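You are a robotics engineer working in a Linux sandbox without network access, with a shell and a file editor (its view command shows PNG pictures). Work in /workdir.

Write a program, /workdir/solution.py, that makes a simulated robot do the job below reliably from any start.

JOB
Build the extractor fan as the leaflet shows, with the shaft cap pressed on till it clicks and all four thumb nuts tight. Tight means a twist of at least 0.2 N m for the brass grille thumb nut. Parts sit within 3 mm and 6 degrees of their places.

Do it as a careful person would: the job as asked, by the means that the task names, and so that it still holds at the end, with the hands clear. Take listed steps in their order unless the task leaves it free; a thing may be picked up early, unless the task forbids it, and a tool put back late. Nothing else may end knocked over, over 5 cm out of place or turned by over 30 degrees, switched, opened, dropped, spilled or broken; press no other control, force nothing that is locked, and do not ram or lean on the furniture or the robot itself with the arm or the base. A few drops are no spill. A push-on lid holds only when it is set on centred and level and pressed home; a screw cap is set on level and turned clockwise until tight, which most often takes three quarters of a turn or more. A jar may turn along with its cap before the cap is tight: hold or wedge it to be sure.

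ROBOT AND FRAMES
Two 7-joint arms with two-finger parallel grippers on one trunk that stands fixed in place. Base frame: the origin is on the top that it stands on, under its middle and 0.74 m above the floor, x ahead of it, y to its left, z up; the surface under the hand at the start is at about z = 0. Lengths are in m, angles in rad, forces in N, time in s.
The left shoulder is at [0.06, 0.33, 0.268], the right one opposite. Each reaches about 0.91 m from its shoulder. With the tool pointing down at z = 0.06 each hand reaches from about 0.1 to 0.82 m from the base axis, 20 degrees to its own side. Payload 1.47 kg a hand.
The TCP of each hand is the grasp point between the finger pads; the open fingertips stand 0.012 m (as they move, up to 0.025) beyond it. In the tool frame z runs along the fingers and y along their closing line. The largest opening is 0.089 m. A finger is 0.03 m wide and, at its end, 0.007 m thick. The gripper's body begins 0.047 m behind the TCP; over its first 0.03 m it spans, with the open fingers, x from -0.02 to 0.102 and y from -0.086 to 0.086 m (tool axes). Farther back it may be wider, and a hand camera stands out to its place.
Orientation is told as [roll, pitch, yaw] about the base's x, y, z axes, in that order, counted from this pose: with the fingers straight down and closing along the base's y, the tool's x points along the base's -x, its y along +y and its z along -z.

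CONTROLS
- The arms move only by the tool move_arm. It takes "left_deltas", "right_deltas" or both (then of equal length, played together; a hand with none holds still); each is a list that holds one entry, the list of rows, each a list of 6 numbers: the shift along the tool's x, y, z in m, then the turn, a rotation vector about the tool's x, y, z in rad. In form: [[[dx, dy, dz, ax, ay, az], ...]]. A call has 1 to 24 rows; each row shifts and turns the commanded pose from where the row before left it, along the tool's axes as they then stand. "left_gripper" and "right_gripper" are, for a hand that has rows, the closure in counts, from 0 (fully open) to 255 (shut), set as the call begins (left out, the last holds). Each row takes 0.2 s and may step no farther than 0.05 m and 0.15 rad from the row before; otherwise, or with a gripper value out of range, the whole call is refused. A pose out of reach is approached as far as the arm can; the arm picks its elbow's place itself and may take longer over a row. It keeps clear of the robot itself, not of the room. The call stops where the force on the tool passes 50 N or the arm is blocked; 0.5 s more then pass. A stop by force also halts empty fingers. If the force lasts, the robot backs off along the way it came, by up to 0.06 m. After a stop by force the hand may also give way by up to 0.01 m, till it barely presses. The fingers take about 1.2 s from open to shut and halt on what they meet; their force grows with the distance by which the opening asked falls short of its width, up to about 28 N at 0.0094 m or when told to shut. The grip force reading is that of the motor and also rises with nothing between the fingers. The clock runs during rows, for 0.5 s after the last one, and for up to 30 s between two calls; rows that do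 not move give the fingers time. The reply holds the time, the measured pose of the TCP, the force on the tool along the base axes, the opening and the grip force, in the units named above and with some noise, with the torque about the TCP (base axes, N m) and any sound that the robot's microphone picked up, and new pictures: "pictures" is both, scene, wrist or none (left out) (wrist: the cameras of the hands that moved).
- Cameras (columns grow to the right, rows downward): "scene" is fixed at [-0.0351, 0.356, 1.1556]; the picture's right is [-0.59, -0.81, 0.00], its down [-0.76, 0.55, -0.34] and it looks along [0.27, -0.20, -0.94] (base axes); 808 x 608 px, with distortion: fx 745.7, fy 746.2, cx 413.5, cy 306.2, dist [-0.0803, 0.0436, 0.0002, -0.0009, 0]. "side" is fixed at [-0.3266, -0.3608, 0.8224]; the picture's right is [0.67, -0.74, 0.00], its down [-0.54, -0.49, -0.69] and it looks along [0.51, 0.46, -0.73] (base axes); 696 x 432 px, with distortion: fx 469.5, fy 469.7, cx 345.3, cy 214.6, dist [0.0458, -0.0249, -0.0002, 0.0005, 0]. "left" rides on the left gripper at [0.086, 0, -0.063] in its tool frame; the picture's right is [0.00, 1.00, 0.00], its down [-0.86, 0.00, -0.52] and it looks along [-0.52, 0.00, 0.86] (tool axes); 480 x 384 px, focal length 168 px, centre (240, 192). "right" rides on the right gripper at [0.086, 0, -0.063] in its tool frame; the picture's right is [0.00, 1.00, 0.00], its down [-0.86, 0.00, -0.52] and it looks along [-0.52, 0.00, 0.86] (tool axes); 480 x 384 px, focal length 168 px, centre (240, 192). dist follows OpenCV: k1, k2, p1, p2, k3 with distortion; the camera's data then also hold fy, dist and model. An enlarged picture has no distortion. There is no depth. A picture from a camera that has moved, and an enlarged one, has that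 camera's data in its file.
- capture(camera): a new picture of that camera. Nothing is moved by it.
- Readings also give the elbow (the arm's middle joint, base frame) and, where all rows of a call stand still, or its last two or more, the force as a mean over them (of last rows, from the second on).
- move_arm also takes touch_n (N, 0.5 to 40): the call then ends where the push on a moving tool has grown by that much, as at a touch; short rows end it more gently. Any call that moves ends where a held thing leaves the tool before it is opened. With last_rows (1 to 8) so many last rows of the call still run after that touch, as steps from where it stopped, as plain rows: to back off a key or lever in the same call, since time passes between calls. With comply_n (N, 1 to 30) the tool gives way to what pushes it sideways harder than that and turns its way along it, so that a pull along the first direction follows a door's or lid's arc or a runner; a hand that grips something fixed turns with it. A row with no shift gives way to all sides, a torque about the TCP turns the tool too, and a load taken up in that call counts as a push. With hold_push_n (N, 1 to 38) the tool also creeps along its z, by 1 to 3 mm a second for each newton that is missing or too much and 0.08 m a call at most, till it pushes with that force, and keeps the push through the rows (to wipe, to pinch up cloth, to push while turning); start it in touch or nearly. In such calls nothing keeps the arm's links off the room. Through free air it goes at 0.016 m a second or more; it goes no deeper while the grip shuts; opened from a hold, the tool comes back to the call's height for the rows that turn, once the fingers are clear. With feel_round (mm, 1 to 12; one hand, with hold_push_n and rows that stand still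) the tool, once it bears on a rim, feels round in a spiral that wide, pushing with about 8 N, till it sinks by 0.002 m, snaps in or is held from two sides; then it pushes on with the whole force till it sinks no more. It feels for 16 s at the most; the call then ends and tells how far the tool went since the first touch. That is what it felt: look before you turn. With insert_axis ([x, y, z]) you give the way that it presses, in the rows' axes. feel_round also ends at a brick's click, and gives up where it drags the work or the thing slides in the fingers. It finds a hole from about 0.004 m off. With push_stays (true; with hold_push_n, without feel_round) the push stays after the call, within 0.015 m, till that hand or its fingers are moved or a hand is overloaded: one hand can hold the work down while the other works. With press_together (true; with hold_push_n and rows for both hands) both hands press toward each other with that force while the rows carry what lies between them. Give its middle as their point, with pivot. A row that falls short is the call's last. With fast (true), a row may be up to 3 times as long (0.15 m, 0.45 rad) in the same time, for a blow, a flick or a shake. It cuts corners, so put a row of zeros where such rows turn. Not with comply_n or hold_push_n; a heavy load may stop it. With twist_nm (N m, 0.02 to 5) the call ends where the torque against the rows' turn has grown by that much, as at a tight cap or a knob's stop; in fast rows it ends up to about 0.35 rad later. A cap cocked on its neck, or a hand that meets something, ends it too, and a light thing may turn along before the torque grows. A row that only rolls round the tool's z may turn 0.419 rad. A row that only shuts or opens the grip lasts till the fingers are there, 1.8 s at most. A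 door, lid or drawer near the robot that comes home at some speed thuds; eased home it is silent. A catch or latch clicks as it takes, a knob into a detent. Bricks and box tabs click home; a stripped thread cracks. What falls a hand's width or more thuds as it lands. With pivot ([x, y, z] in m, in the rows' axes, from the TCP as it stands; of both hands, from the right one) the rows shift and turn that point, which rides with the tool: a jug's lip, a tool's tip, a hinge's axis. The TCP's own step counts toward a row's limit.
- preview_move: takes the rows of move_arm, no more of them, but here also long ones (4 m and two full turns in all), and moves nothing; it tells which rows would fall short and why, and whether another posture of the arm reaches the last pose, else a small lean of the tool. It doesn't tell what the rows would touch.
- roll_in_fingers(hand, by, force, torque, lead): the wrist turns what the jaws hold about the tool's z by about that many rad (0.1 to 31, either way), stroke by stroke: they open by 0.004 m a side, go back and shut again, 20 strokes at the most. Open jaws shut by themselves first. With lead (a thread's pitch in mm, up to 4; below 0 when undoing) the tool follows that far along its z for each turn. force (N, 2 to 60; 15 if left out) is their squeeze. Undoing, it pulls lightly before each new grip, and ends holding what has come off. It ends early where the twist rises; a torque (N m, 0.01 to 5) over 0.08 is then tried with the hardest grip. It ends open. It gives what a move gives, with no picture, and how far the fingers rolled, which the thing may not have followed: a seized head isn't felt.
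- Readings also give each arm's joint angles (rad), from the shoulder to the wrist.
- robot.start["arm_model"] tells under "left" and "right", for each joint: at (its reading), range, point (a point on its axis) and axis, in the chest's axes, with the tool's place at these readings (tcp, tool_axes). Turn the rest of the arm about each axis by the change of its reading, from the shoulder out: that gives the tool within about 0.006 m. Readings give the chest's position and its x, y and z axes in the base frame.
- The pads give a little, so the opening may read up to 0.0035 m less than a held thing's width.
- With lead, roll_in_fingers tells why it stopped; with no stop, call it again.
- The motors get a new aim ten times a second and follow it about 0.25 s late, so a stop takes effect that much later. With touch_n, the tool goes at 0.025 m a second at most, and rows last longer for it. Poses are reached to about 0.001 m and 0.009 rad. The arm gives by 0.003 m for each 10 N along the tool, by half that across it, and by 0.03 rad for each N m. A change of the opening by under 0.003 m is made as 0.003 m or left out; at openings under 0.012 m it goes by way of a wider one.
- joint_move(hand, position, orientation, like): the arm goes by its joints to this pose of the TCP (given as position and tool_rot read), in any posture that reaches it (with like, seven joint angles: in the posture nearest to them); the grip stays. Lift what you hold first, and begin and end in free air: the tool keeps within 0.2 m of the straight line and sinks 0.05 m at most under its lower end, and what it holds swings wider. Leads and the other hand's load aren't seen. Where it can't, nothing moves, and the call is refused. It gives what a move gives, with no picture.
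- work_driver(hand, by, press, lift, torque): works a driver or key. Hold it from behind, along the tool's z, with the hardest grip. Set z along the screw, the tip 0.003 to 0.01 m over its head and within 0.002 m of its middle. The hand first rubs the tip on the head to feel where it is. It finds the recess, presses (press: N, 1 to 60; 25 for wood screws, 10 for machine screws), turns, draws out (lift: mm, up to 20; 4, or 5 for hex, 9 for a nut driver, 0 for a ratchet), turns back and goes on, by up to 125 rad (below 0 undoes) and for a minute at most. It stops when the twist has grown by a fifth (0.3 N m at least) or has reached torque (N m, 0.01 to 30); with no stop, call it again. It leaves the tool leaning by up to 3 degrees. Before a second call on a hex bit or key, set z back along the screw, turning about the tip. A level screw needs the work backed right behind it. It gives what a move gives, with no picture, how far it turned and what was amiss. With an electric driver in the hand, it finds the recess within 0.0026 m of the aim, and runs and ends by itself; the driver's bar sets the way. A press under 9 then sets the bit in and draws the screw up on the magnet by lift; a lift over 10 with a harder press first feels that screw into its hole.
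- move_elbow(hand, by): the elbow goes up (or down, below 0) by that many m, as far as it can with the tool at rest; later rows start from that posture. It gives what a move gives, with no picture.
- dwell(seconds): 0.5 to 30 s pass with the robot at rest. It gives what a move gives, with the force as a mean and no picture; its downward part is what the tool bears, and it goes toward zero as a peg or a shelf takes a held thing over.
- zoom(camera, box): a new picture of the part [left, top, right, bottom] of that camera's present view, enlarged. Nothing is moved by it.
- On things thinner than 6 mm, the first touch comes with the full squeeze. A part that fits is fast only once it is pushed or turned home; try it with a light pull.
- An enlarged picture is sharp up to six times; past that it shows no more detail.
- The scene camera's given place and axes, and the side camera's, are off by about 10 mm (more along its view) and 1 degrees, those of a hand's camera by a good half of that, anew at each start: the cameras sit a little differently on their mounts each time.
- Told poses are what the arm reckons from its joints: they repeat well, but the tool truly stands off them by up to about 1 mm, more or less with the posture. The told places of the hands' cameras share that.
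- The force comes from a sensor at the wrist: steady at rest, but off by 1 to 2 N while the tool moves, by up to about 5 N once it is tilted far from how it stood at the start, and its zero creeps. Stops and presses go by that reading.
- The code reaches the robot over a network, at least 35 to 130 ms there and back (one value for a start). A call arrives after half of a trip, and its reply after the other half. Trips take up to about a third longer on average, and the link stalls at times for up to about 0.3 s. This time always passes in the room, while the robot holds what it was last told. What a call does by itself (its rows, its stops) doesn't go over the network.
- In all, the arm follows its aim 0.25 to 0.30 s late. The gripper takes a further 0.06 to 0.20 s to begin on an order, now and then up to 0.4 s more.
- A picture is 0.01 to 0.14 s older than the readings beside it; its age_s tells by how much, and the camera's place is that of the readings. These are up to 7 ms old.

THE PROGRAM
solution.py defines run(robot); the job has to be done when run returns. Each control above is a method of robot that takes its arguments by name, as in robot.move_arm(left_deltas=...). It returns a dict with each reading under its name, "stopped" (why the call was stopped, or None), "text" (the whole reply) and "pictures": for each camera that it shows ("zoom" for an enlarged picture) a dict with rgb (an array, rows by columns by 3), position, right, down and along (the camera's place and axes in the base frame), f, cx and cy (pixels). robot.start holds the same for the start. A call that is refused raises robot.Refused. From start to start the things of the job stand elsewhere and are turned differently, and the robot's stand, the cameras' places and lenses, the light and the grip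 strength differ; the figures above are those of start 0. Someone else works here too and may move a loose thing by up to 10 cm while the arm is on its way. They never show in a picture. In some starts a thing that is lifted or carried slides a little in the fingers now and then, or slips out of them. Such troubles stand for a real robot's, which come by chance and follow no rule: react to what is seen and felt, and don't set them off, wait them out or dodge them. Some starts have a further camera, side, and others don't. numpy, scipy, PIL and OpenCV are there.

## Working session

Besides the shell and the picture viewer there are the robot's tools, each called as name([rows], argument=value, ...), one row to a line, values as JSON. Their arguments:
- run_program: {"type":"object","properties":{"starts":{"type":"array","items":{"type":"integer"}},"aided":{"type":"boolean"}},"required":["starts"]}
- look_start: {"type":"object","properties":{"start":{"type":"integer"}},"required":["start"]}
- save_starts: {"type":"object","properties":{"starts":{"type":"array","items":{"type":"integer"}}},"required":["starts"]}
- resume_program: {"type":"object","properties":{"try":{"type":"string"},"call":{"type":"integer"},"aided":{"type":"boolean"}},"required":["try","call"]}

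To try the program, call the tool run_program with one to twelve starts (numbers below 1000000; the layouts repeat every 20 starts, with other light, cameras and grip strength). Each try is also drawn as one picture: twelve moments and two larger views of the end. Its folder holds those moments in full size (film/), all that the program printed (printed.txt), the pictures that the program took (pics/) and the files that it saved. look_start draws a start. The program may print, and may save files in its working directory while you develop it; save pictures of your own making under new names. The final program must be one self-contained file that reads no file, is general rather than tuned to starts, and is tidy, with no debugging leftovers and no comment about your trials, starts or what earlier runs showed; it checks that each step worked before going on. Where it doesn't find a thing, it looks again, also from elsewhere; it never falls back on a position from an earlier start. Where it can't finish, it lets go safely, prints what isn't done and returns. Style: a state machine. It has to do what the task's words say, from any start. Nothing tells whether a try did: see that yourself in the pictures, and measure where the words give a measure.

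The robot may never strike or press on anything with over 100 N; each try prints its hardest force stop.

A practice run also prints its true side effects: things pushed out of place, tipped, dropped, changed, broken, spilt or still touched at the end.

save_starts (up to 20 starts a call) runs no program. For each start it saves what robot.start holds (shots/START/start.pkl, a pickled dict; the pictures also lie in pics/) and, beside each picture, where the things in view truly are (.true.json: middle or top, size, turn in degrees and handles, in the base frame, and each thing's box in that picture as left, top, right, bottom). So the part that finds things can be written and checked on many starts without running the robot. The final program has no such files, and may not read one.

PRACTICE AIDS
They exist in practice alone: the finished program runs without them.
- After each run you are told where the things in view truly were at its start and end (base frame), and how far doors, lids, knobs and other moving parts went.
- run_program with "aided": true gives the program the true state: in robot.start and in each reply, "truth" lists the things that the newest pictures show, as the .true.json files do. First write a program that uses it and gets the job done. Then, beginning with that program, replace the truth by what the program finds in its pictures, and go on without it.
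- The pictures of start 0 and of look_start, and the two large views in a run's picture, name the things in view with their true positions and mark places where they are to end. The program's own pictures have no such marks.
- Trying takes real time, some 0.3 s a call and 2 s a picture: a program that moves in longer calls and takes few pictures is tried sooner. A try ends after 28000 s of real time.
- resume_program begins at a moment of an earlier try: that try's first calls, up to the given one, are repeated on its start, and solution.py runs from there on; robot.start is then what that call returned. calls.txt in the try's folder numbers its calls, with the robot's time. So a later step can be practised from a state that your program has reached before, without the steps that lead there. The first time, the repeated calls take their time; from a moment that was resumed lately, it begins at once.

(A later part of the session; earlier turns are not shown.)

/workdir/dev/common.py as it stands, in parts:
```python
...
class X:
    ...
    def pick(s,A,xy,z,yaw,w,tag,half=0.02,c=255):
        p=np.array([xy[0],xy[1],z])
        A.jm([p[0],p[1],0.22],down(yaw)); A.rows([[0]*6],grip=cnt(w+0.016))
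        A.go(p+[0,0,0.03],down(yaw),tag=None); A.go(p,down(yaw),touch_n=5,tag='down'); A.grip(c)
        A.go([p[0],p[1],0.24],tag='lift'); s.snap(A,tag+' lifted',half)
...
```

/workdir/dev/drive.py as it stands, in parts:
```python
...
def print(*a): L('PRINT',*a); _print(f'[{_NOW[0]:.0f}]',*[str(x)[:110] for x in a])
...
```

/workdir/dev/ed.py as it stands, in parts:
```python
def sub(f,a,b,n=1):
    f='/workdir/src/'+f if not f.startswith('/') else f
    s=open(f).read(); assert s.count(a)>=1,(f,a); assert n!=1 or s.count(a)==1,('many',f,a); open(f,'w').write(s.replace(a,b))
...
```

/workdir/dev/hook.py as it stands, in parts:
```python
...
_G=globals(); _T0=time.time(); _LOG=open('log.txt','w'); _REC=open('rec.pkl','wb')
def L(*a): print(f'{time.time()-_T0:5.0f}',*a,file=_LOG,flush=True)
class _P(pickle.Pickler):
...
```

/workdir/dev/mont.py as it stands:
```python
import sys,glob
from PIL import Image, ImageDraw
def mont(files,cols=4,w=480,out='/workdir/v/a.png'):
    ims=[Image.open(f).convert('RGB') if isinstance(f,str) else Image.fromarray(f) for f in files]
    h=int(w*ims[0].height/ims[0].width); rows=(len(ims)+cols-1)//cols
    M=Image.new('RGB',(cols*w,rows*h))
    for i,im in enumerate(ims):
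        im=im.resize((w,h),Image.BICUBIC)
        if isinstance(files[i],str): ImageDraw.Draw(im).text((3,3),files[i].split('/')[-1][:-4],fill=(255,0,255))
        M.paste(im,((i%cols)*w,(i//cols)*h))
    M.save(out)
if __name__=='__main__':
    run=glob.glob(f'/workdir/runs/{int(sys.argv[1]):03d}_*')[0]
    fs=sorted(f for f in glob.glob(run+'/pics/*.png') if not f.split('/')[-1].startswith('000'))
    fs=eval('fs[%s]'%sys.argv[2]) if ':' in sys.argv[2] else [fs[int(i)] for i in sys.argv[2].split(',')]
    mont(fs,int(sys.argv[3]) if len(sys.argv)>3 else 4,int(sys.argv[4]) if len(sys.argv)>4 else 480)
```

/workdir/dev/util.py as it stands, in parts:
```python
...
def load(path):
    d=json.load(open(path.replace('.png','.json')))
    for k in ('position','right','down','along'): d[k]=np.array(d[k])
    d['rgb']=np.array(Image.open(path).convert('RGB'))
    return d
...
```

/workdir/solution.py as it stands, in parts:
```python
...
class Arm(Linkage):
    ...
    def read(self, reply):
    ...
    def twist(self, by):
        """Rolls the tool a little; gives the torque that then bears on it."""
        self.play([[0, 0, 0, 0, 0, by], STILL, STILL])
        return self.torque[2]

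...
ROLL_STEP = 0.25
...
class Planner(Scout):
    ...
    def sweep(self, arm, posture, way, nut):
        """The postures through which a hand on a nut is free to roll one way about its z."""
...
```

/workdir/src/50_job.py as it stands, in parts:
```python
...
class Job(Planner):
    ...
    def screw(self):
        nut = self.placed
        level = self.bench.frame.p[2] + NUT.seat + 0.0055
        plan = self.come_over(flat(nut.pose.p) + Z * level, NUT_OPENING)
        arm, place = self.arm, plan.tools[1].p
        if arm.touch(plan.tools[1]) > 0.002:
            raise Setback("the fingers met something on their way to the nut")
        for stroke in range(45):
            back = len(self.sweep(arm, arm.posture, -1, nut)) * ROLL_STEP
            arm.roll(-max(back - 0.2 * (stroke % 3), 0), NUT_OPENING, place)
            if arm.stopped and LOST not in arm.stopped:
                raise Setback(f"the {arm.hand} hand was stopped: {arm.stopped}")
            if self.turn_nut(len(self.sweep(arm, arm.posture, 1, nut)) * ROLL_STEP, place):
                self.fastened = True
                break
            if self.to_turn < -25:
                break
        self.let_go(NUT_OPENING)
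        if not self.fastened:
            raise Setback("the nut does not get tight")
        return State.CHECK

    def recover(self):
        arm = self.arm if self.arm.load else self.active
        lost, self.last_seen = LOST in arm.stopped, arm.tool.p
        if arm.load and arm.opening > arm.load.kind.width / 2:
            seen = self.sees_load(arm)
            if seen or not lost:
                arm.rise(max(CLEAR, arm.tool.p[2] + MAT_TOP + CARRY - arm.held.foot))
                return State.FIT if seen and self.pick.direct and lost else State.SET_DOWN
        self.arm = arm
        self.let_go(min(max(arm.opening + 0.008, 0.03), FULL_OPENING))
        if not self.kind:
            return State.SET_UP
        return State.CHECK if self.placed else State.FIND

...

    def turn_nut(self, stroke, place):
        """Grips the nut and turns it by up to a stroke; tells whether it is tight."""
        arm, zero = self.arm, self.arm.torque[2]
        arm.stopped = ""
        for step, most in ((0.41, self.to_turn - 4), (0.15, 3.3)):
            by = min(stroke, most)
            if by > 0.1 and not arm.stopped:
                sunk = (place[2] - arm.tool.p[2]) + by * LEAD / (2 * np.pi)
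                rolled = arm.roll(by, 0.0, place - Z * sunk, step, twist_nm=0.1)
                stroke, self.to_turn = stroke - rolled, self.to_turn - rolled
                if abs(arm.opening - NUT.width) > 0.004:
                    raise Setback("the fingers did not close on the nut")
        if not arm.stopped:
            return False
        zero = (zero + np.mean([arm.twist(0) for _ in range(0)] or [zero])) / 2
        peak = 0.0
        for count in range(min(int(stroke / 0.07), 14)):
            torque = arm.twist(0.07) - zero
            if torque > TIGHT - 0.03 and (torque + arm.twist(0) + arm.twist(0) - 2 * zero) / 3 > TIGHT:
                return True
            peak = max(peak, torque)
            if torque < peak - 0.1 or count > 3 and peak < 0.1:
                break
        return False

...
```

```bash
cd /workdir && cat src/47_scout.py src/48_plan.py; cat dev/lib.py dev/fake.py dev/ed.py
```

```text
# ---------------------------------------------------------------- keeping track of the parts

FAN_LEVELS = MAT_TOP + vec(0.013, PLATE_TOP, 0.065, 0.1, 0.129)


class Scout(Cell):
    """A cell that finds the loose parts with its hand cameras."""

    def close_up(self, arm, thing):
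        """An enlarged view of a loose part, or of where one may be."""
        view = self.view(arm, thing.middle, 1.3 * thing.shape.radius + 0.012)
        return view.without(lambda cover: cover.kind is thing.kind and cover.gap(thing) < -0.001)

    def enter(self, view, fit):
        bench = self.bench
        thing = set_straight(view, fit, bench.floor + bench.fan(), (0, MAT_TOP, *FAN_LEVELS))
        bench.note(thing)
        return thing

    def refit(self, arm, thing):
        """Looks closely at a known part; gives it as it lies now, or None if it is not there."""
        view = self.close_up(arm, thing)
        self.bench.forget(thing)
        fit = fit_part(view, thing, 0.002)
        if fit.score < 0.8 or not is_there(view, fit):
            seed = view.on_level(view.project(thing.middle), thing.foot)
            fit = recognise(view, thing.kind, seed)
        return self.enter(view, fit) if fit else None

    def examine(self, arm, kind, seed, levels):
        """Looks closely at a patch of a part's colour, which may lie on any of the levels."""
        eye = (arm.tool @ CAMERA).p
        spots = [eye + (seed - eye) * (eye[2] - level) / (eye[2] - seed[2]) for level in levels]
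        view = self.close_up(arm, kind.at(Pose(spots[0] - flat(kind.shape.centre))))
        fits = [fit for spot in spots for fit in [recognise(view, kind, spot)] if fit]
        fits = [fit for fit in fits if self.bench.can_hold(fit.thing)]
        return self.enter(view, max(fits, key=lambda fit: fit.score)) if fits else None

    def scan(self, arm, astray=None):
        """Updates the loose parts in a hand camera's view; astray may also lie on the fan."""
        bench, view = self.bench, self.view(arm)
        eye = view.camera.p
        sight = min(1.25 * eye[2], 0.36)
        for thing in bench.loose:
            alone = view.without(lambda cover: cover is thing)
            if (norm(flat(thing.middle - eye)) < sight and alone.share_shown(thing) > 0.8 and
                    Patch.of_part(alone, thing.middle, thing.kind).colour_share(thing) < 0.1):
                bench.forget(thing)
        view.covers, fan = self.covers(looking=arm), bench.fan()
        bare = view.without(lambda cover: is_frame(cover) or cover.kind and cover not in bench.loose)
        floor = Patch(bare, flat(eye) + Z * MAT_TOP / 2, 0.002, sight)
        behind = [floor.behind(thing, 0.003) for thing in fan]
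        on_fan = np.any(behind, axis=0) | floor.behind(Thing(FRAME, bench.frame))
        free = cv2.erode(floor.seen.astype(np.uint8), np.ones((3, 3))) > 0
        free &= bench.on_top(floor.points) & (norm(floor.points - floor.centre, axis=2) < sight)
        for kind in sorted(LEAFLET_ORDER, key=lambda kind: -kind.blot):
            areas = [(free & ~on_fan, [MAT_TOP / 2])] if bench.unfitted(kind) else []
            if kind is astray:
                alike = [cells for thing, cells in zip(fan, behind)
                         if thing.kind and thing.kind.colour == kind.colour]
                areas.append((floor.seen & on_fan & ~np.any(alike, axis=0), FAN_LEVELS))
            for area, levels in areas:
                for seed in floor.seeds(kind, area)[:8]:
                    if not any(thing.hides(eye, seed[None], 0.003)[0] for thing in bench.loose):
                        self.examine(arm, kind, seed, levels)
        return lambda points: view.shows(points) & (norm(flat(points - eye), axis=1) < 0.85 * sight)

    def search(self, done, near, astray=None, looks=24):
        """Looks over the bench, from a point outwards, till done() holds; tells if it does."""
        grid = np.stack(np.meshgrid(np.arange(-0.33, 0.3, 0.025), np.arange(-0.6, 0.61, 0.025),
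                                    [MAT_TOP]), -1).reshape(-1, 3)
        spots = self.bench.origin.out(grid)
        spots = spots[np.all([thing.shape.distance(thing.pose.into(spots)) > 0.015
                              for thing in self.bench.fixtures + [arm.stand for arm in self.arms]], 0)]
        hope = np.exp(-norm(flat(spots - near), axis=1) / 0.25)
        apart, used = cdist(spots, spots), []
        for _ in range(looks):
            if done():
                break
            best = np.argmax(np.exp(-(apart / 0.12) ** 2) @ hope * hope)
            arm = self.visit(spots[best], 0.25, used)
            if arm:
                used.append(arm.tool)
                shows = self.scan(arm, astray)
                hope[np.all([shows(spots + 0.015 * d) for d in (X, Y, -X, -Y)], 0)] *= 0.03
            hope[apart[best] < 0.04] *= 0.3
        return done()

    def survey(self, arm):
        return self.view(arm, self.bench.frame.p + Z * 0.08, 0.13)

    def locate_fan(self, views):
        """Updates where the frame stands, as it has some play, and where the shaft is."""
        bench = self.bench
        guess = Thing(FRAME, upright(flat(bench.frame.p) + Z * MAT_TOP, bench.frame.yaw))
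        fit = fit_edges([view.without(is_frame) for view in views], guess,
                        leeway((0.0015, 0.0015, 0.0007), (0, 0, 0.012)), 0.002)
        if fit.score > 0.5:
            bench.frame = fit.thing.pose
        if bench.fitted and bench.fitted[-1].kind in (MOTOR, IMPELLER):
            host = bench.fan()[-1]
            fit = fit_edges([view.without(lambda cover: cover.kind is host.kind) for view in views],
                            host, leeway((0.001, 0.001, 0), (0, 0, 0.03)), 0.002)
            if fit.score > 0.5:
                bench.fitted[-1] = host.at(bench.frame.inv() @ fit.thing.pose)

    def see_on_fan(self, arm, guesses):
        """Looks for a part at about one of some poses on the fan; gives it as it is, or None."""
        kind, point = guesses[0].kind, (guesses[0].middle + guesses[-1].middle) / 2
        for stale in self.bench.lying(kind):
            if norm(flat(stale.middle - point)) < 0.01:
                self.bench.forget(stale)
        view = self.view(arm, point, 1.3 * kind.shape.radius + 0.012 + norm(point - guesses[0].middle))
        plain = view.without(lambda cover: is_frame(cover) and kind.count == 1)
        fit = max((fit_edges([plain], guess, leeway((0.001, 0.001, 0.002), (0.02, 0.02, 0.06)), 0.003)
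                   for guess in guesses), key=lambda fit: fit.score)
        if fit.score < kind.score - 0.12:
            return None
        views = [self.survey(arm), view]
        for view in views:
            view.covers.append(fit.thing)
        self.locate_fan(views)
        return fit.thing
# ---------------------------------------------------------------- planning how to handle a part

Plan = namedtuple("Plan", "arm tools run opening")      # tool poses in a row, and their postures
Pick = namedtuple("Pick", Plan._fields + ("thing", "load", "direct"))   # direct: fit it as taken

CARRY = STUD_TIP + 0.03             # the height above the frame at which parts are carried
CLEAR = MAT_TOP + CARRY + 0.035     # a height of the TCP from which the arm is free to travel
HOVER = 0.1
STRAIGHT = 0.31         # the greatest pitch of a grip in which a part is fitted
SHIFTS = (0, 0.006, -0.006, 0.011, -0.011)      # of a part across the pads
ROLL_STEP = 0.25
NUT_OPENING = 0.034
UPRIGHT, ON_SIDE, ANYHOW = 0, 4, 8      # the costs of the ways to put a part down


def best_first(trials, patience=6000):
    """Follows up the cheapest of some (cost, trial) pairs, and yields the plans that come of it.

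    A trial is a generator: it yields the further costs that it meets, and returns a plan or None.
    """
    heap = [(cost, i, trial) for i, (cost, trial) in enumerate(trials)]
    heapq.heapify(heap)
    while heap and patience:
        patience -= 1
        cost, i, trial = heapq.heappop(heap)
        try:
            heapq.heappush(heap, (cost + next(trial), i, trial))
        except StopIteration as end:
            if end.value:
                yield end.value


def hand_gap(tools, opening, obstacles, needed):
    """The room that a hand has at some poses; the search ends once it is less than needed."""
    least = 0.01
    for tool in tools:
        for thing, other in itertools.product(hand_at(tool, opening), obstacles):
            least = min(least, thing.gap(other, 0.01))
            if least < needed:
                return least
    return least


def path_of(tools):
    """Poses along straight moves through some poses, the lowest first."""
    return sorted((a.towards(b, share) for a, b in zip(tools, tools[1:])
                   for share in np.linspace(0, 1, 2 + int(norm(a.p - b.p) / 0.025))),
                  key=lambda tool: tool.p[2])


def backed(tool, distance):
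    return tool.shifted(-distance * tool.axis)


def grasps(thing):
    """The ways to point the fingers at a part: (the part, either end up; tool axes; pitch)."""
    kind = thing.kind
    ends = [thing]
    if kind.either_end and thing.pose.tilt > 0.8:
        ends.append(thing.at(thing.pose.turned(np.pi * thing.pose.R[:, 0], thing.middle)))
    for part in ends:
        slope = (Z if part.pose.tilt > 0.03 else X) @ part.pose.R
        yaws = np.pi / 2 + around(kind.sides) if kind.sides else np.arctan2(*slope[1::-1]) + around(24)
        for yaw, pitch in itertools.product(yaws, wrap(around(42))):
            axes = part.pose.R @ pointing_down(yaw, pitch)
            if axes[2, 2] < -0.25 and axes[2, 0] > -0.65 and abs(axes[2, 1]) < 0.5:
                yield part, axes, pitch


def rests(load):
    """The ways to put a held part down: (cost, the tool's pose counted from the spot)."""
    kind, axis = load.kind, TOOL_DOWN @ load.pose.axis
    level = -np.arctan2(axis[0], axis[2])
    ways = [(UPRIGHT + 4 * abs(lean), level + lean) for lean in (0, 0.15, -0.15, 0.3, -0.3)
            if abs(lean) <= kind.settles]
    if np.pi / 2 in kind.leans:
        ways += [(ON_SIDE + 4 * abs(lean), level + lean + side) for lean in (0, 0.15, -0.15)
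                 for side in (np.pi / 2, -np.pi / 2)]
    for cost, pitch in ways + [(ANYHOW, 0)]:
        tool = Pose(R=pointing_down(0, pitch))
        *hand, part = hand_at(tool, kind.width, load)
        drop = max(0, part.foot + 0.0015 - min(thing.foot for thing in hand))
        if drop < 0.007 or cost == ANYHOW:
            yield cost + 300 * drop, tool.shifted(Z * (drop - part.foot) - flat(part.middle))


class Planner(Scout):
    """A cell that works out how to pick, put down, fit and turn the parts."""

    def __init__(self, robot):
        super().__init__(robot)
        self.failed = []        # the tool poses of grips that did not work

    def effort(self, arm, p, axes):
        """The cost of taking an arm's tool to a pose."""
        own, other = (norm(flat(p - a.shoulder)) for a in (arm, self.other(arm)))
        return (0.2 * (arm is not self.active) + 0.5 * norm(p - arm.tool.p)
                + 0.08 * norm(axes - arm.tool.R)
                + 4 * max(0, abs(own - 0.4) - 0.15) + 5 * max(0, 0.28 - other))

    def fit_fingers(self, arm, tools, kind, but=None):
        """The opening with which a hand can pass through some poses, and its cost; or None.

        At the lowest of them the fingers open or shut on a part.
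        """
        floor, lowest = self.bench.floor, min(tools, key=lambda tool: tool.p[2])
        if hand_gap([lowest], kind.width, floor, 0.0011) < 0.0011:
            return None
        near = [thing for thing in self.obstacles(arm, but) + [arm.stand]
                if thing not in floor and thing.room(lowest.p[None], 0, 0.4) < 0.4]
        for spare in (0.012, 0.006):
            opening = kind.width + spare
            gap = hand_gap(path_of(tools), opening, near, 0.002)
            if gap >= 0.002 and hand_gap([lowest], opening, floor, 0.0011) >= 0.0011:
                return opening, 150 * (0.01 - gap) + 100 * (0.012 - spare)
        return None

    def workable(self, arm, tools, but=None):
        """The postures for some straight moves, if the other arm can make way for them."""
        run = self.reach(arm, tools, self.obstacles(arm, but))
        return run if run and self.can_make_way(arm, run) else None

    def try_carrying(self, arm, tools, load, but):
        """The trial of straight moves that end where a held part is let go."""
        others = [thing for thing in self.bench.loose if thing is not but]
        fingers = self.fit_fingers(arm, tools, load.kind, but)
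        if not fingers or least_gap([load.at(t @ load.pose) for t in path_of(tools)], others) < 0.001:
            return None
        opening, cost = fingers
        yield cost
        run = self.workable(arm, tools, but)
        return run and Plan(arm, tools, run, opening)

    def picks(self, things, aside=False):
        """The ways to take one of some loose parts, to fit it or just to put it aside."""
        def trials():
            for thing in things:
                kind = thing.kind
                depths = dict.fromkeys((kind.pinch - kind.tips, 0.0035, 0.001))
                for (part, axes, pitch), arm in itertools.product(grasps(thing), self.arms):
                    pinch = part.pose.out(Z * kind.pinch)
                    direct = abs(pitch) < STRAIGHT and not aside
                    cost = (self.effort(arm, pinch, axes) + 1.5 * (1 + axes[2, 2])
                            + min(3 * abs(pitch), 3) + 3 * (not direct)
                            + sum(0.5 + 1.5 * (norm(tool.R - axes) < 0.6) for tool in self.failed
                                  if norm(tool.p - pinch) < 0.05))
                    settled = []
                    for (i, depth), along in itertools.product(enumerate(depths), SHIFTS):
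                        offset = (along, 0, depth - fingertip(kind.width))
                        yield (cost + 100 * abs(along) + 0.7 * i,
                               trial(arm, thing, part, pinch, axes, offset, direct, settled))

        def trial(arm, thing, part, pinch, axes, offset, direct, settled):
            if settled:
                return None
            tool = Pose(pinch + axes @ offset, axes)
            load = part.at(tool.inv() @ part.pose)
            tools = [backed(tool, HOVER), tool, tool.shifted(Z * max(MAT_TOP + CARRY - part.foot, 0.03))]
            fingers = self.fit_fingers(arm, tools, thing.kind, thing)
            if not fingers or hand_gap([tool], fingers[0], [thing], 0.0015) < 0.0015:
                return None
            rest = min(cost for cost, _ in rests(load))
            yield fingers[1] + (0 if direct else rest)
            run = not settled and self.workable(arm, tools, thing)
            if not run:
                settled.append(tool)
                return None
            if direct and not any(self.fittings(arm, load, thing)):
                direct = False
                yield 3 + rest
            if direct or rest < ANYHOW and any(self.set_downs(arm, load, thing)):
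                settled.append(tool)
                return Pick(arm, tools, run, fingers[0], thing, load, direct)
            return None

        return best_first(trials(), 15000)

    def set_downs(self, arm, load, but=None):
        """The ways to put a held part down on a free spot of the mat."""
        bench, radius = self.bench, load.shape.radius
        low, high = MAT.ends[:, :2] + vec(1, -1)[:, None] * (radius + 0.01)
        spots = bench.origin.out([(x, y, MAT_TOP) for x in np.arange(low[0], high[0], 0.04)
                                  for y in np.arange(low[1], high[1], 0.04)])
        others = [thing for thing in self.obstacles(arm, but) + [arm.stand] if thing not in bench.floor]
        ways = sorted(rests(load), key=lambda way: way[0])[:4]

        def trials():
            for spot in spots:
                room = min(thing.room(spot[None] + Z * 0.01, radius, 0.07) for thing in others)
                awkward = 3 * abs(norm(flat(spot - arm.shoulder)) - 0.4)
                for (cost, rest), yaw in itertools.product(ways if room > 0.005 else (), around(12)):
                    tool = upright(spot, yaw) @ rest
                    yield (cost + awkward + 30 * (0.07 - room) + self.effort(arm, tool.p, tool.R),
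                           self.try_carrying(arm, [tool.shifted(Z * 0.12), tool], load, but))

        return best_first(trials(), 300)

    def over_seat(self, load, spin, height):
        """The tool's pose that holds a part over its seat, at a height above the frame."""
        place = upright(flat(self.bench.seat(load.kind)) + Z * height, spin)
        return self.bench.frame @ place @ load.pose.inv()

    def fittings(self, arm, load, but=None):
        """The ways to bring a held part to its seat: from a look-out, over it, and down."""
        kind = load.kind

        def trials():
            for spin in around(kind.sides or 12):
                high, low = (self.over_seat(load, spin, z) for z in (CARRY, kind.seat + kind.short))
                tools = [high.shifted(-0.05 * flat(high.R[:, 0])), high, low]
                yield self.effort(arm, high.p, high.R), self.try_carrying(arm, tools, load, but)

        return best_first(trials())

    def sweep(self, arm, posture, way, nut):
        """The postures through which a hand on a nut is free to roll one way about its z."""
        tool, obstacles, run = arm.tool_at(posture), self.obstacles(arm, nut), []
        while len(run) * ROLL_STEP < 5.9:
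            tool = tool @ Pose(R=turn(Z * way * ROLL_STEP))
            posture = arm.follow(posture, tool)
            if (not arm.allows(posture, 0.22) or arm.link_room(posture, obstacles) < 0
                    or hand_gap([tool], NUT_OPENING, obstacles + [arm.stand], 0.002) < 0.002):
                break
            run.append(posture)
        return run

    def descents(self, thing, point, opening):
        """The ways to bring the fingertips straight down to a point at a part on the fan."""
        def trial(arm, tool):
            tools = [Pose(flat(tool.p) + Z * CLEAR, tool.R), tool]
            run = self.workable(arm, tools, thing)
            if not run or hand_gap(tools[:1], opening, self.obstacles(arm, thing), 0.008) < 0.008:
                return None
            if thing.kind is NUT:
                stroke = self.sweep(arm, run[-1], 1, thing) + self.sweep(arm, run[-1], -1, thing)
                yield max(0, 5.2 - len(stroke) * ROLL_STEP) / 2
                run = len(stroke) > 3 and self.can_make_way(arm, stroke) and run + stroke
            return run and Plan(arm, tools, run, opening)

        tools = [Pose(point + Z * fingertip(opening), pointing_down(yaw)) for yaw in around(12)]
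        return best_first((self.effort(arm, tool.p, tool.R), trial(arm, tool))
                          for arm in self.arms for tool in tools)

    def set_out(self, plans, there=lambda plan: False):
        """Takes an arm to the start of the first plan that it can get to; gives that plan."""
        for plan in itertools.islice(plans, 16):
            arm = plan.arm
            if not arm.load and abs(arm.opening - plan.opening) > 0.002:
                arm.grip(plan.opening)
            if there(plan) or self.go(arm, plan.run, plan.tools[0]):
                return plan
        return None
import glob,sys,os,pickle,json,time
_src=''.join(open(f).read()+'\n\n' for f in sorted(glob.glob('/workdir/src/*.py')))
open('/tmp/_all.py','w').write(_src)
exec(compile(_src,'/tmp/_all.py','exec'))
from PIL import Image
sys.path.insert(0,'/workdir/dev')
from mont import mont
np.set_printoptions(precision=4,suppress=True,linewidth=200)
def draw(v,things,scale=2,text='',gamma=0.7,spacing=5):
    im=cv2.resize(v.rgb,None,fx=scale,fy=scale,interpolation=cv2.INTER_CUBIC)
    im=np.clip(255*(im/255.)**gamma,0,255).astype('u1')
    for t in things:
        for u in v.project(v.outline(t,spacing)[0]):
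            cv2.circle(im,tuple(np.round(((u+0.5)*scale-0.5)*8).astype(int).tolist()),10,(255,0,255),-1,cv2.LINE_AA,3)
    if text: cv2.putText(im,text,(5,16*scale),0,0.5*scale,(0,255,255),scale)
    return im
def dimfit(make,x0,steps,reaches=(12,8,6,4,3,2,2,1.5,1.5),free=None,verbose=True):
    """make(x)-> list of (view,thing). reach in px."""
    from scipy.spatial import cKDTree
    x=np.array(x0,float); free=list(range(len(x))) if free is None else free
    for reach in reaches:
        obs=[]
        for v,t in make(x):
            P,T=v.outline(t)
            if len(P)<4: obs.append(None); continue
            px=v.pixel(t.middle); n,off,w=v.find_edges(P,T,reach*px)
            obs.append((P,n,off/px,w,t.pose.into(P),T@t.pose.R,px,v.camera))
        def res(x):
            out=[]
            for (v,t),o in zip(make(x),obs):
                if o is None: continue
                al=t.shape.edges(t.pose.into(v.camera.p),o[6])
                _,i=cKDTree(np.hstack([al[:,:3],al[:,3:]*0.02])).query(np.hstack([o[4],o[5]*0.02]))
                a=al[i]; P=a[:,:3]+a[:,3:]*((o[4]-a[:,:3])*a[:,3:]).sum(1,keepdims=True)
                P=o[7].out(v.camera.into(t.pose.out(P)))
                out.append(((P-o[0])*o[1]).sum(1)/o[6])
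            return np.concatenate(out)
        E=np.eye(len(x))
        J=np.stack([(res(x+E[k]*steps[k])-res(x-E[k]*steps[k]))/(2*steps[k]) for k in free],1)
        off=np.concatenate([o[2] for o in obs if o]); w=np.concatenate([o[3] for o in obs if o]); d=np.zeros(len(free))
        for it in range(6):
            r=off-J@d; W=w/(1+(r/(reach/3))**2)**(1 if it else 0.3)
            A=J.T@(J*W[:,None])+np.diag(1/(np.array(steps)[free]*20)**2); d=np.linalg.solve(A,J.T@(W*off))
        x[free]+=d
    if verbose: print('rms',np.sqrt((W*r*r).sum()/W.sum()).round(2),'inl',(w*(abs(r)<1)).mean().round(2),len(r))
    return x
def start(s): return pickle.load(open(f'/workdir/shots/{s}/start.pkl','rb'))
def truth(s): return json.load(open(f'/workdir/shots/{s}/pics/000_scene.true.json'))['things']
def frame_xy(s):
    T=[]
    for c in ('scene','side','left','right'):
        f=f'/workdir/shots/{s}/pics/000_{c}.true.json'
        if os.path.exists(f): T+=json.load(open(f))['things']
    sl=np.unique(np.array([t['centre'] for t in T if 'sleeve' in t['name']]),axis=0)
    return np.r_[(sl.min(0)+sl.max(0))[:2]/2+[0.055,0],0]
class _U(pickle.Unpickler):
    def persistent_load(s,p):
        G=globals()
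        if p[0]=='g': return G[p[1]]
        if p[0]=='s': return G[p[1]].shape
        if p[0]=='n': return G[p[1]](*p[2])
        if p[0]=='v':
            v=View.__new__(View); v.__dict__.update(p[2]); v.rgb=cv2.imdecode(p[1],1); v.tone=cv2.GaussianBlur((v.rgb*v.gains).astype('f4'),(0,0),0.8); return v
        o=G[p[1]].__new__(G[p[1]]); o.__dict__.update(p[2]); return o
def records(pattern,name=None):
    for p in sorted(glob.glob(f'/workdir/runs/{pattern}/rec.pkl')):
        f=open(p,'rb')
        while True:
            try: r=_U(f).load()
            except (EOFError,pickle.UnpicklingError): break
            if name is None or r[0]==name: yield (p.split('/')[-2],*r)
class FakeRobot:
    """kinematic stand-in for testing the planner"""
    class Refused(Exception): pass
    def __init__(s,n):
        s.start=start(n); s.state=dict(s.start); s.state['stopped']=None; s.moves=[]
    def joint_move(s,hand,position,orientation,like):
        s.state.update({hand+'_position':position,hand+'_tool_rot':orientation,hand+'_joint angles':like}); s.moves.append((hand,np.round(position,2))); return s.state
    def move_arm(s,**k):
        for h in ('left','right'):
            if h+'_gripper' in k: s.state[h+'_width']=0.0888*(1-k[h+'_gripper']/255)
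        return s.state
def sub(f,a,b,n=1):
    f='/workdir/src/'+f if not f.startswith('/') else f
    s=open(f).read(); assert s.count(a)>=1,(f,a); assert n!=1 or s.count(a)==1,('many',f,a); open(f,'w').write(s.replace(a,b))
def block(f,a,b,new):
    f='/workdir/src/'+f; s=open(f).read(); i=s.index(a); j=s.index(b,i+1) if b else len(s); open(f,'w').write(s[:i]+new+s[j:])
```

```bash
cd /workdir && cat > /tmp/e.py <<'EOF'
exec(open('/workdir/dev/ed.py').read())
sub('/workdir/dev/hook.py',"def L(*a): print(f'{time.time()-_T0:5.0f}',*a,file=_LOG,flush=True)","def L(*a): _LOG.write(' '.join(map(str,(f'{time.time()-_T0:5.0f}',*a)))+'\\n'); _LOG.flush()")
sub('50_job.py',"""        zero = (zero + np.mean([arm.twist(0) for _ in range(0)] or [zero])) / 2
""","")
sub('50_job.py',"""        arm, zero = self.arm, self.arm.torque[2]
        arm.stopped = \"\"""","""        arm = self.arm
        arm.stopped = \"\"""")
sub('50_job.py',"def turn_nut(self, stroke, place):","def turn_nut(self, stroke, place, zero):")
sub('50_job.py',"""            if self.turn_nut(len(self.sweep(arm, arm.posture, 1, nut)) * ROLL_STEP, place):
""","""            idle.append(arm.torque[2])
            ahead = len(self.sweep(arm, arm.posture, 1, nut)) * ROLL_STEP
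            if self.turn_nut(ahead, place, np.mean(idle[-4:])):
""")
sub('50_job.py',"""        for stroke in range(45):
""","""        idle = [arm.torque[2]]
        for stroke in range(45):
""")
sub('50_job.py',"seen and self.pick.direct and lost","seen and lost and self.pick and self.pick.direct")
EOF
python3 /tmp/e.py && cat dev/mk.sh && dev/mk.sh dev/hook.py dev/drive.py && cd /tmp && mkdir -p smoke && cd smoke && python3 - <<'EOF'
import pickle
src=open('/workdir/solution.py').read()
G={}
exec(compile(src,'solution.py','exec'),G)
class R:
    class Refused(Exception): pass
    start=pickle.load(open('/workdir/shots/3/start.pkl','rb'))
    def joint_move(s,**k): raise KeyError('ok, got to first move')
    move_arm=joint_move
G['run'](R())
print(open('log.txt').read()[-600:])
EOF
```

```text
#!/bin/bash
cd /workdir; python3 - "$@" <<'P'
import glob,sys
fs=sorted(glob.glob('src/*.py'))+sys.argv[1:]
s='\n\n'.join(open(f).read() for f in fs)
compile(s,'solution.py','exec'); open('solution.py','w').write(s)
P
 "solution.py", line 1228, in travel
    arm.swing(stop, tool if stop is route[-1] else arm.tool_at(stop))
    ~~~~~~~~~^^^^^^^^^^^^^^^^^^^^^^^^^^^^^^^^^^^^^^^^^^^^^^^^^^^^^^^^
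  File "solution.py", line 1026, in swing
    self.read(self.robot.joint_move(hand=self.hand, position=tool.p.tolist(),
              ~~~~~~~~~~~~~~~~~~~~~^^^^^^^^^^^^^^^^^^^^^^^^^^^^^^^^^^^^^^^^^^
                                    orientation=angles.tolist(), like=posture.tolist()))
                                    ^^^^^^^^^^^^^^^^^^^^^^^^^^^^^^^^^^^^^^^^^^^^^^^^^^^
  File "solution.py", line 2155, in g
    try: r=f(**k)
           ~^^^^^
  File "<stdin>", line 8, in joint_move
KeyError: 'ok, got to first move'

real 1 sim 0
top))
    ~~~~~~~~~^^^^^^^^^^^^^^^^^^^^^^^^^^^^^^^^^^^^^^^^^^^^^^^^^^^^^^^^
  File "solution.py", line 1026, in swing
    self.read(self.robot.joint_move(hand=self.hand, position=tool.p.tolist(),
              ~~~~~~~~~~~~~~~~~~~~~^^^^^^^^^^^^^^^^^^^^^^^^^^^^^^^^^^^^^^^^^^
                                    orientation=angles.tolist(), like=posture.tolist()))
                                    ^^^^^^^^^^^^^^^^^^^^^^^^^^^^^^^^^^^^^^^^^^^^^^^^^^^
  File "solution.py", line 2155, in g
    try: r=f(**k)
           ~^^^^^
  File "<stdin>", line 8, in joint_move
KeyError: 'ok, got to first move'
```

run_program(starts=[43,42], aided=true)

```text
start 43: the program ran to its end; ended at 492 s after 680 calls; force stops 0; side effects: none; picture: runs/018_start43/film.png
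truly, at the start (base frame, m): red draft flap middle [0.455, 0.12, 0.02], turned -90.0 degrees; fan motor middle [0.512, 0.323, 0.047], turned 27.0 degrees; yellow impeller middle [0.46, -0.19, 0.022], turned -90.0 degrees; white fan grille middle [0.449, -0.372, 0.019], turned 12.0 degrees; rubber grommet middle [0.515, -0.021, 0.015], turned 113.0 degrees; cream spacer sleeve middle [0.31, 0.19, 0.045], turned -90.0 degrees; rubber grommet middle [0.137, 0.129, 0.006], turned -180.0 degrees; cream spacer sleeve middle [0.24, 0.19, 0.045], turned -90.0 degrees; rubber grommet middle [0.348, -0.165, 0.015], turned -161.0 degrees; cream spacer sleeve middle [0.31, -0.27, 0.045], turned -90.0 degrees; rubber grommet middle [0.213, -0.211, 0.015], turned -52.0 degrees; cream spacer sleeve middle [0.24, -0.27, 0.045], turned -90.0 degrees; green shaft cap middle [0.278, -0.462, 0.008], turned -125.0 degrees; brass grille thumb nut middle [0.181, 0.309, 0.007], turned 122.0 degrees; brass grille thumb nut middle [0.228, 0.314, 0.016], turned 81.0 degrees; brass grille thumb nut middle [0.305, -0.309, 0.016], turned -141.0 degrees
truly, at the end (base frame, m): red draft flap middle [0.455, 0.12, 0.02], turned -90.0 degrees; fan motor middle [0.512, 0.323, 0.047], turned 27.0 degrees; yellow impeller middle [0.46, -0.19, 0.022], turned -90.0 degrees; white fan grille middle [0.449, -0.372, 0.019], turned 12.0 degrees; rubber grommet middle [0.515, -0.021, 0.015], turned 113.0 degrees; cream spacer sleeve middle [0.31, 0.19, 0.045], turned -90.0 degrees; rubber grommet middle [0.137, 0.129, 0.006], turned -180.0 degrees; cream spacer sleeve middle [0.24, 0.19, 0.045], turned -90.0 degrees; rubber grommet middle [0.348, -0.165, 0.015], turned -161.0 degrees; cream spacer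 sleeve middle [0.31, -0.27, 0.045], turned -90.0 degrees; rubber grommet middle [0.213, -0.211, 0.015], turned -52.0 degrees; cream spacer sleeve middle [0.24, -0.27, 0.045], turned -90.0 degrees; green shaft cap middle [0.278, -0.462, 0.008], turned -125.0 degrees; brass grille thumb nut middle [0.181, 0.309, 0.007], turned 122.0 degrees; brass grille thumb nut middle [0.228, 0.314, 0.016], turned 81.0 degrees; brass grille thumb nut middle [0.305, -0.309, 0.016], turned -141.0 degrees
[492] Not fitted: flap x1, grommet x4, motor x1, impeller x1, cap x1, sleeve x4, grille x1, nut x4
real 707 sim 492.2

start 42: the program ran to its end; ended at 446 s after 637 calls; force stops 0; side effects: none; picture: runs/018_start42/film.png
truly, at the start (base frame, m): red draft flap middle [0.455, 0.22, 0.02], turned -90.0 degrees; fan motor middle [0.337, 0.449, 0.047], turned -114.0 degrees; yellow impeller middle [0.473, -0.139, 0.022], turned 97.0 degrees; white fan grille middle [0.463, -0.319, 0.019], turned -20.0 degrees; rubber grommet middle [0.326, 0.26, 0.015], turned 105.0 degrees; cream spacer sleeve middle [0.31, 0.29, 0.045], turned -90.0 degrees; rubber grommet middle [0.196, 0.267, 0.015], turned 121.0 degrees; cream spacer sleeve middle [0.24, 0.29, 0.045], turned -90.0 degrees; rubber grommet middle [0.366, -0.074, 0.015], turned 149.0 degrees; cream spacer sleeve middle [0.31, -0.17, 0.045], turned -90.0 degrees; rubber grommet middle [0.137, 0.223, 0.006], turned 113.0 degrees; cream spacer sleeve middle [0.24, -0.17, 0.045], turned -90.0 degrees; green shaft cap middle [0.293, -0.325, 0.017], turned 61.0 degrees; brass grille thumb nut middle [0.239, 0.325, 0.016], turned 176.0 degrees; brass grille thumb nut middle [0.208, 0.429, 0.016],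 turned 72.0 degrees; brass grille thumb nut middle [0.293, -0.286, 0.016], turned 5.0 degrees
truly, at the end (base frame, m): red draft flap middle [0.455, 0.22, 0.02], turned -90.0 degrees; fan motor middle [0.337, 0.449, 0.047], turned -114.0 degrees; yellow impeller middle [0.473, -0.139, 0.022], turned 97.0 degrees; white fan grille middle [0.463, -0.319, 0.019], turned -20.0 degrees; rubber grommet middle [0.326, 0.26, 0.015], turned 105.0 degrees; cream spacer sleeve middle [0.31, 0.29, 0.045], turned -90.0 degrees; rubber grommet middle [0.196, 0.267, 0.015], turned 121.0 degrees; cream spacer sleeve middle [0.24, 0.29, 0.045], turned -90.0 degrees; rubber grommet middle [0.366, -0.074, 0.015], turned 149.0 degrees; cream spacer sleeve middle [0.31, -0.17, 0.045], turned -90.0 degrees; rubber grommet middle [0.137, 0.223, 0.006], turned 113.0 degrees; cream spacer sleeve middle [0.24, -0.17, 0.045], turned -90.0 degrees; green shaft cap middle [0.293, -0.325, 0.017], turned 61.0 degrees; brass grille thumb nut middle [0.239, 0.325, 0.016], turned 176.0 degrees; brass grille thumb nut middle [0.208, 0.429, 0.016], turned 72.0 degrees; brass grille thumb nut middle [0.293, -0.286, 0.016], turned 5.0 degrees
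[446] Not fitted: flap x1, grommet x4, motor x1, impeller x1, cap x1, sleeve x4, grille x1, nut x4
real 626 sim 446.0
```

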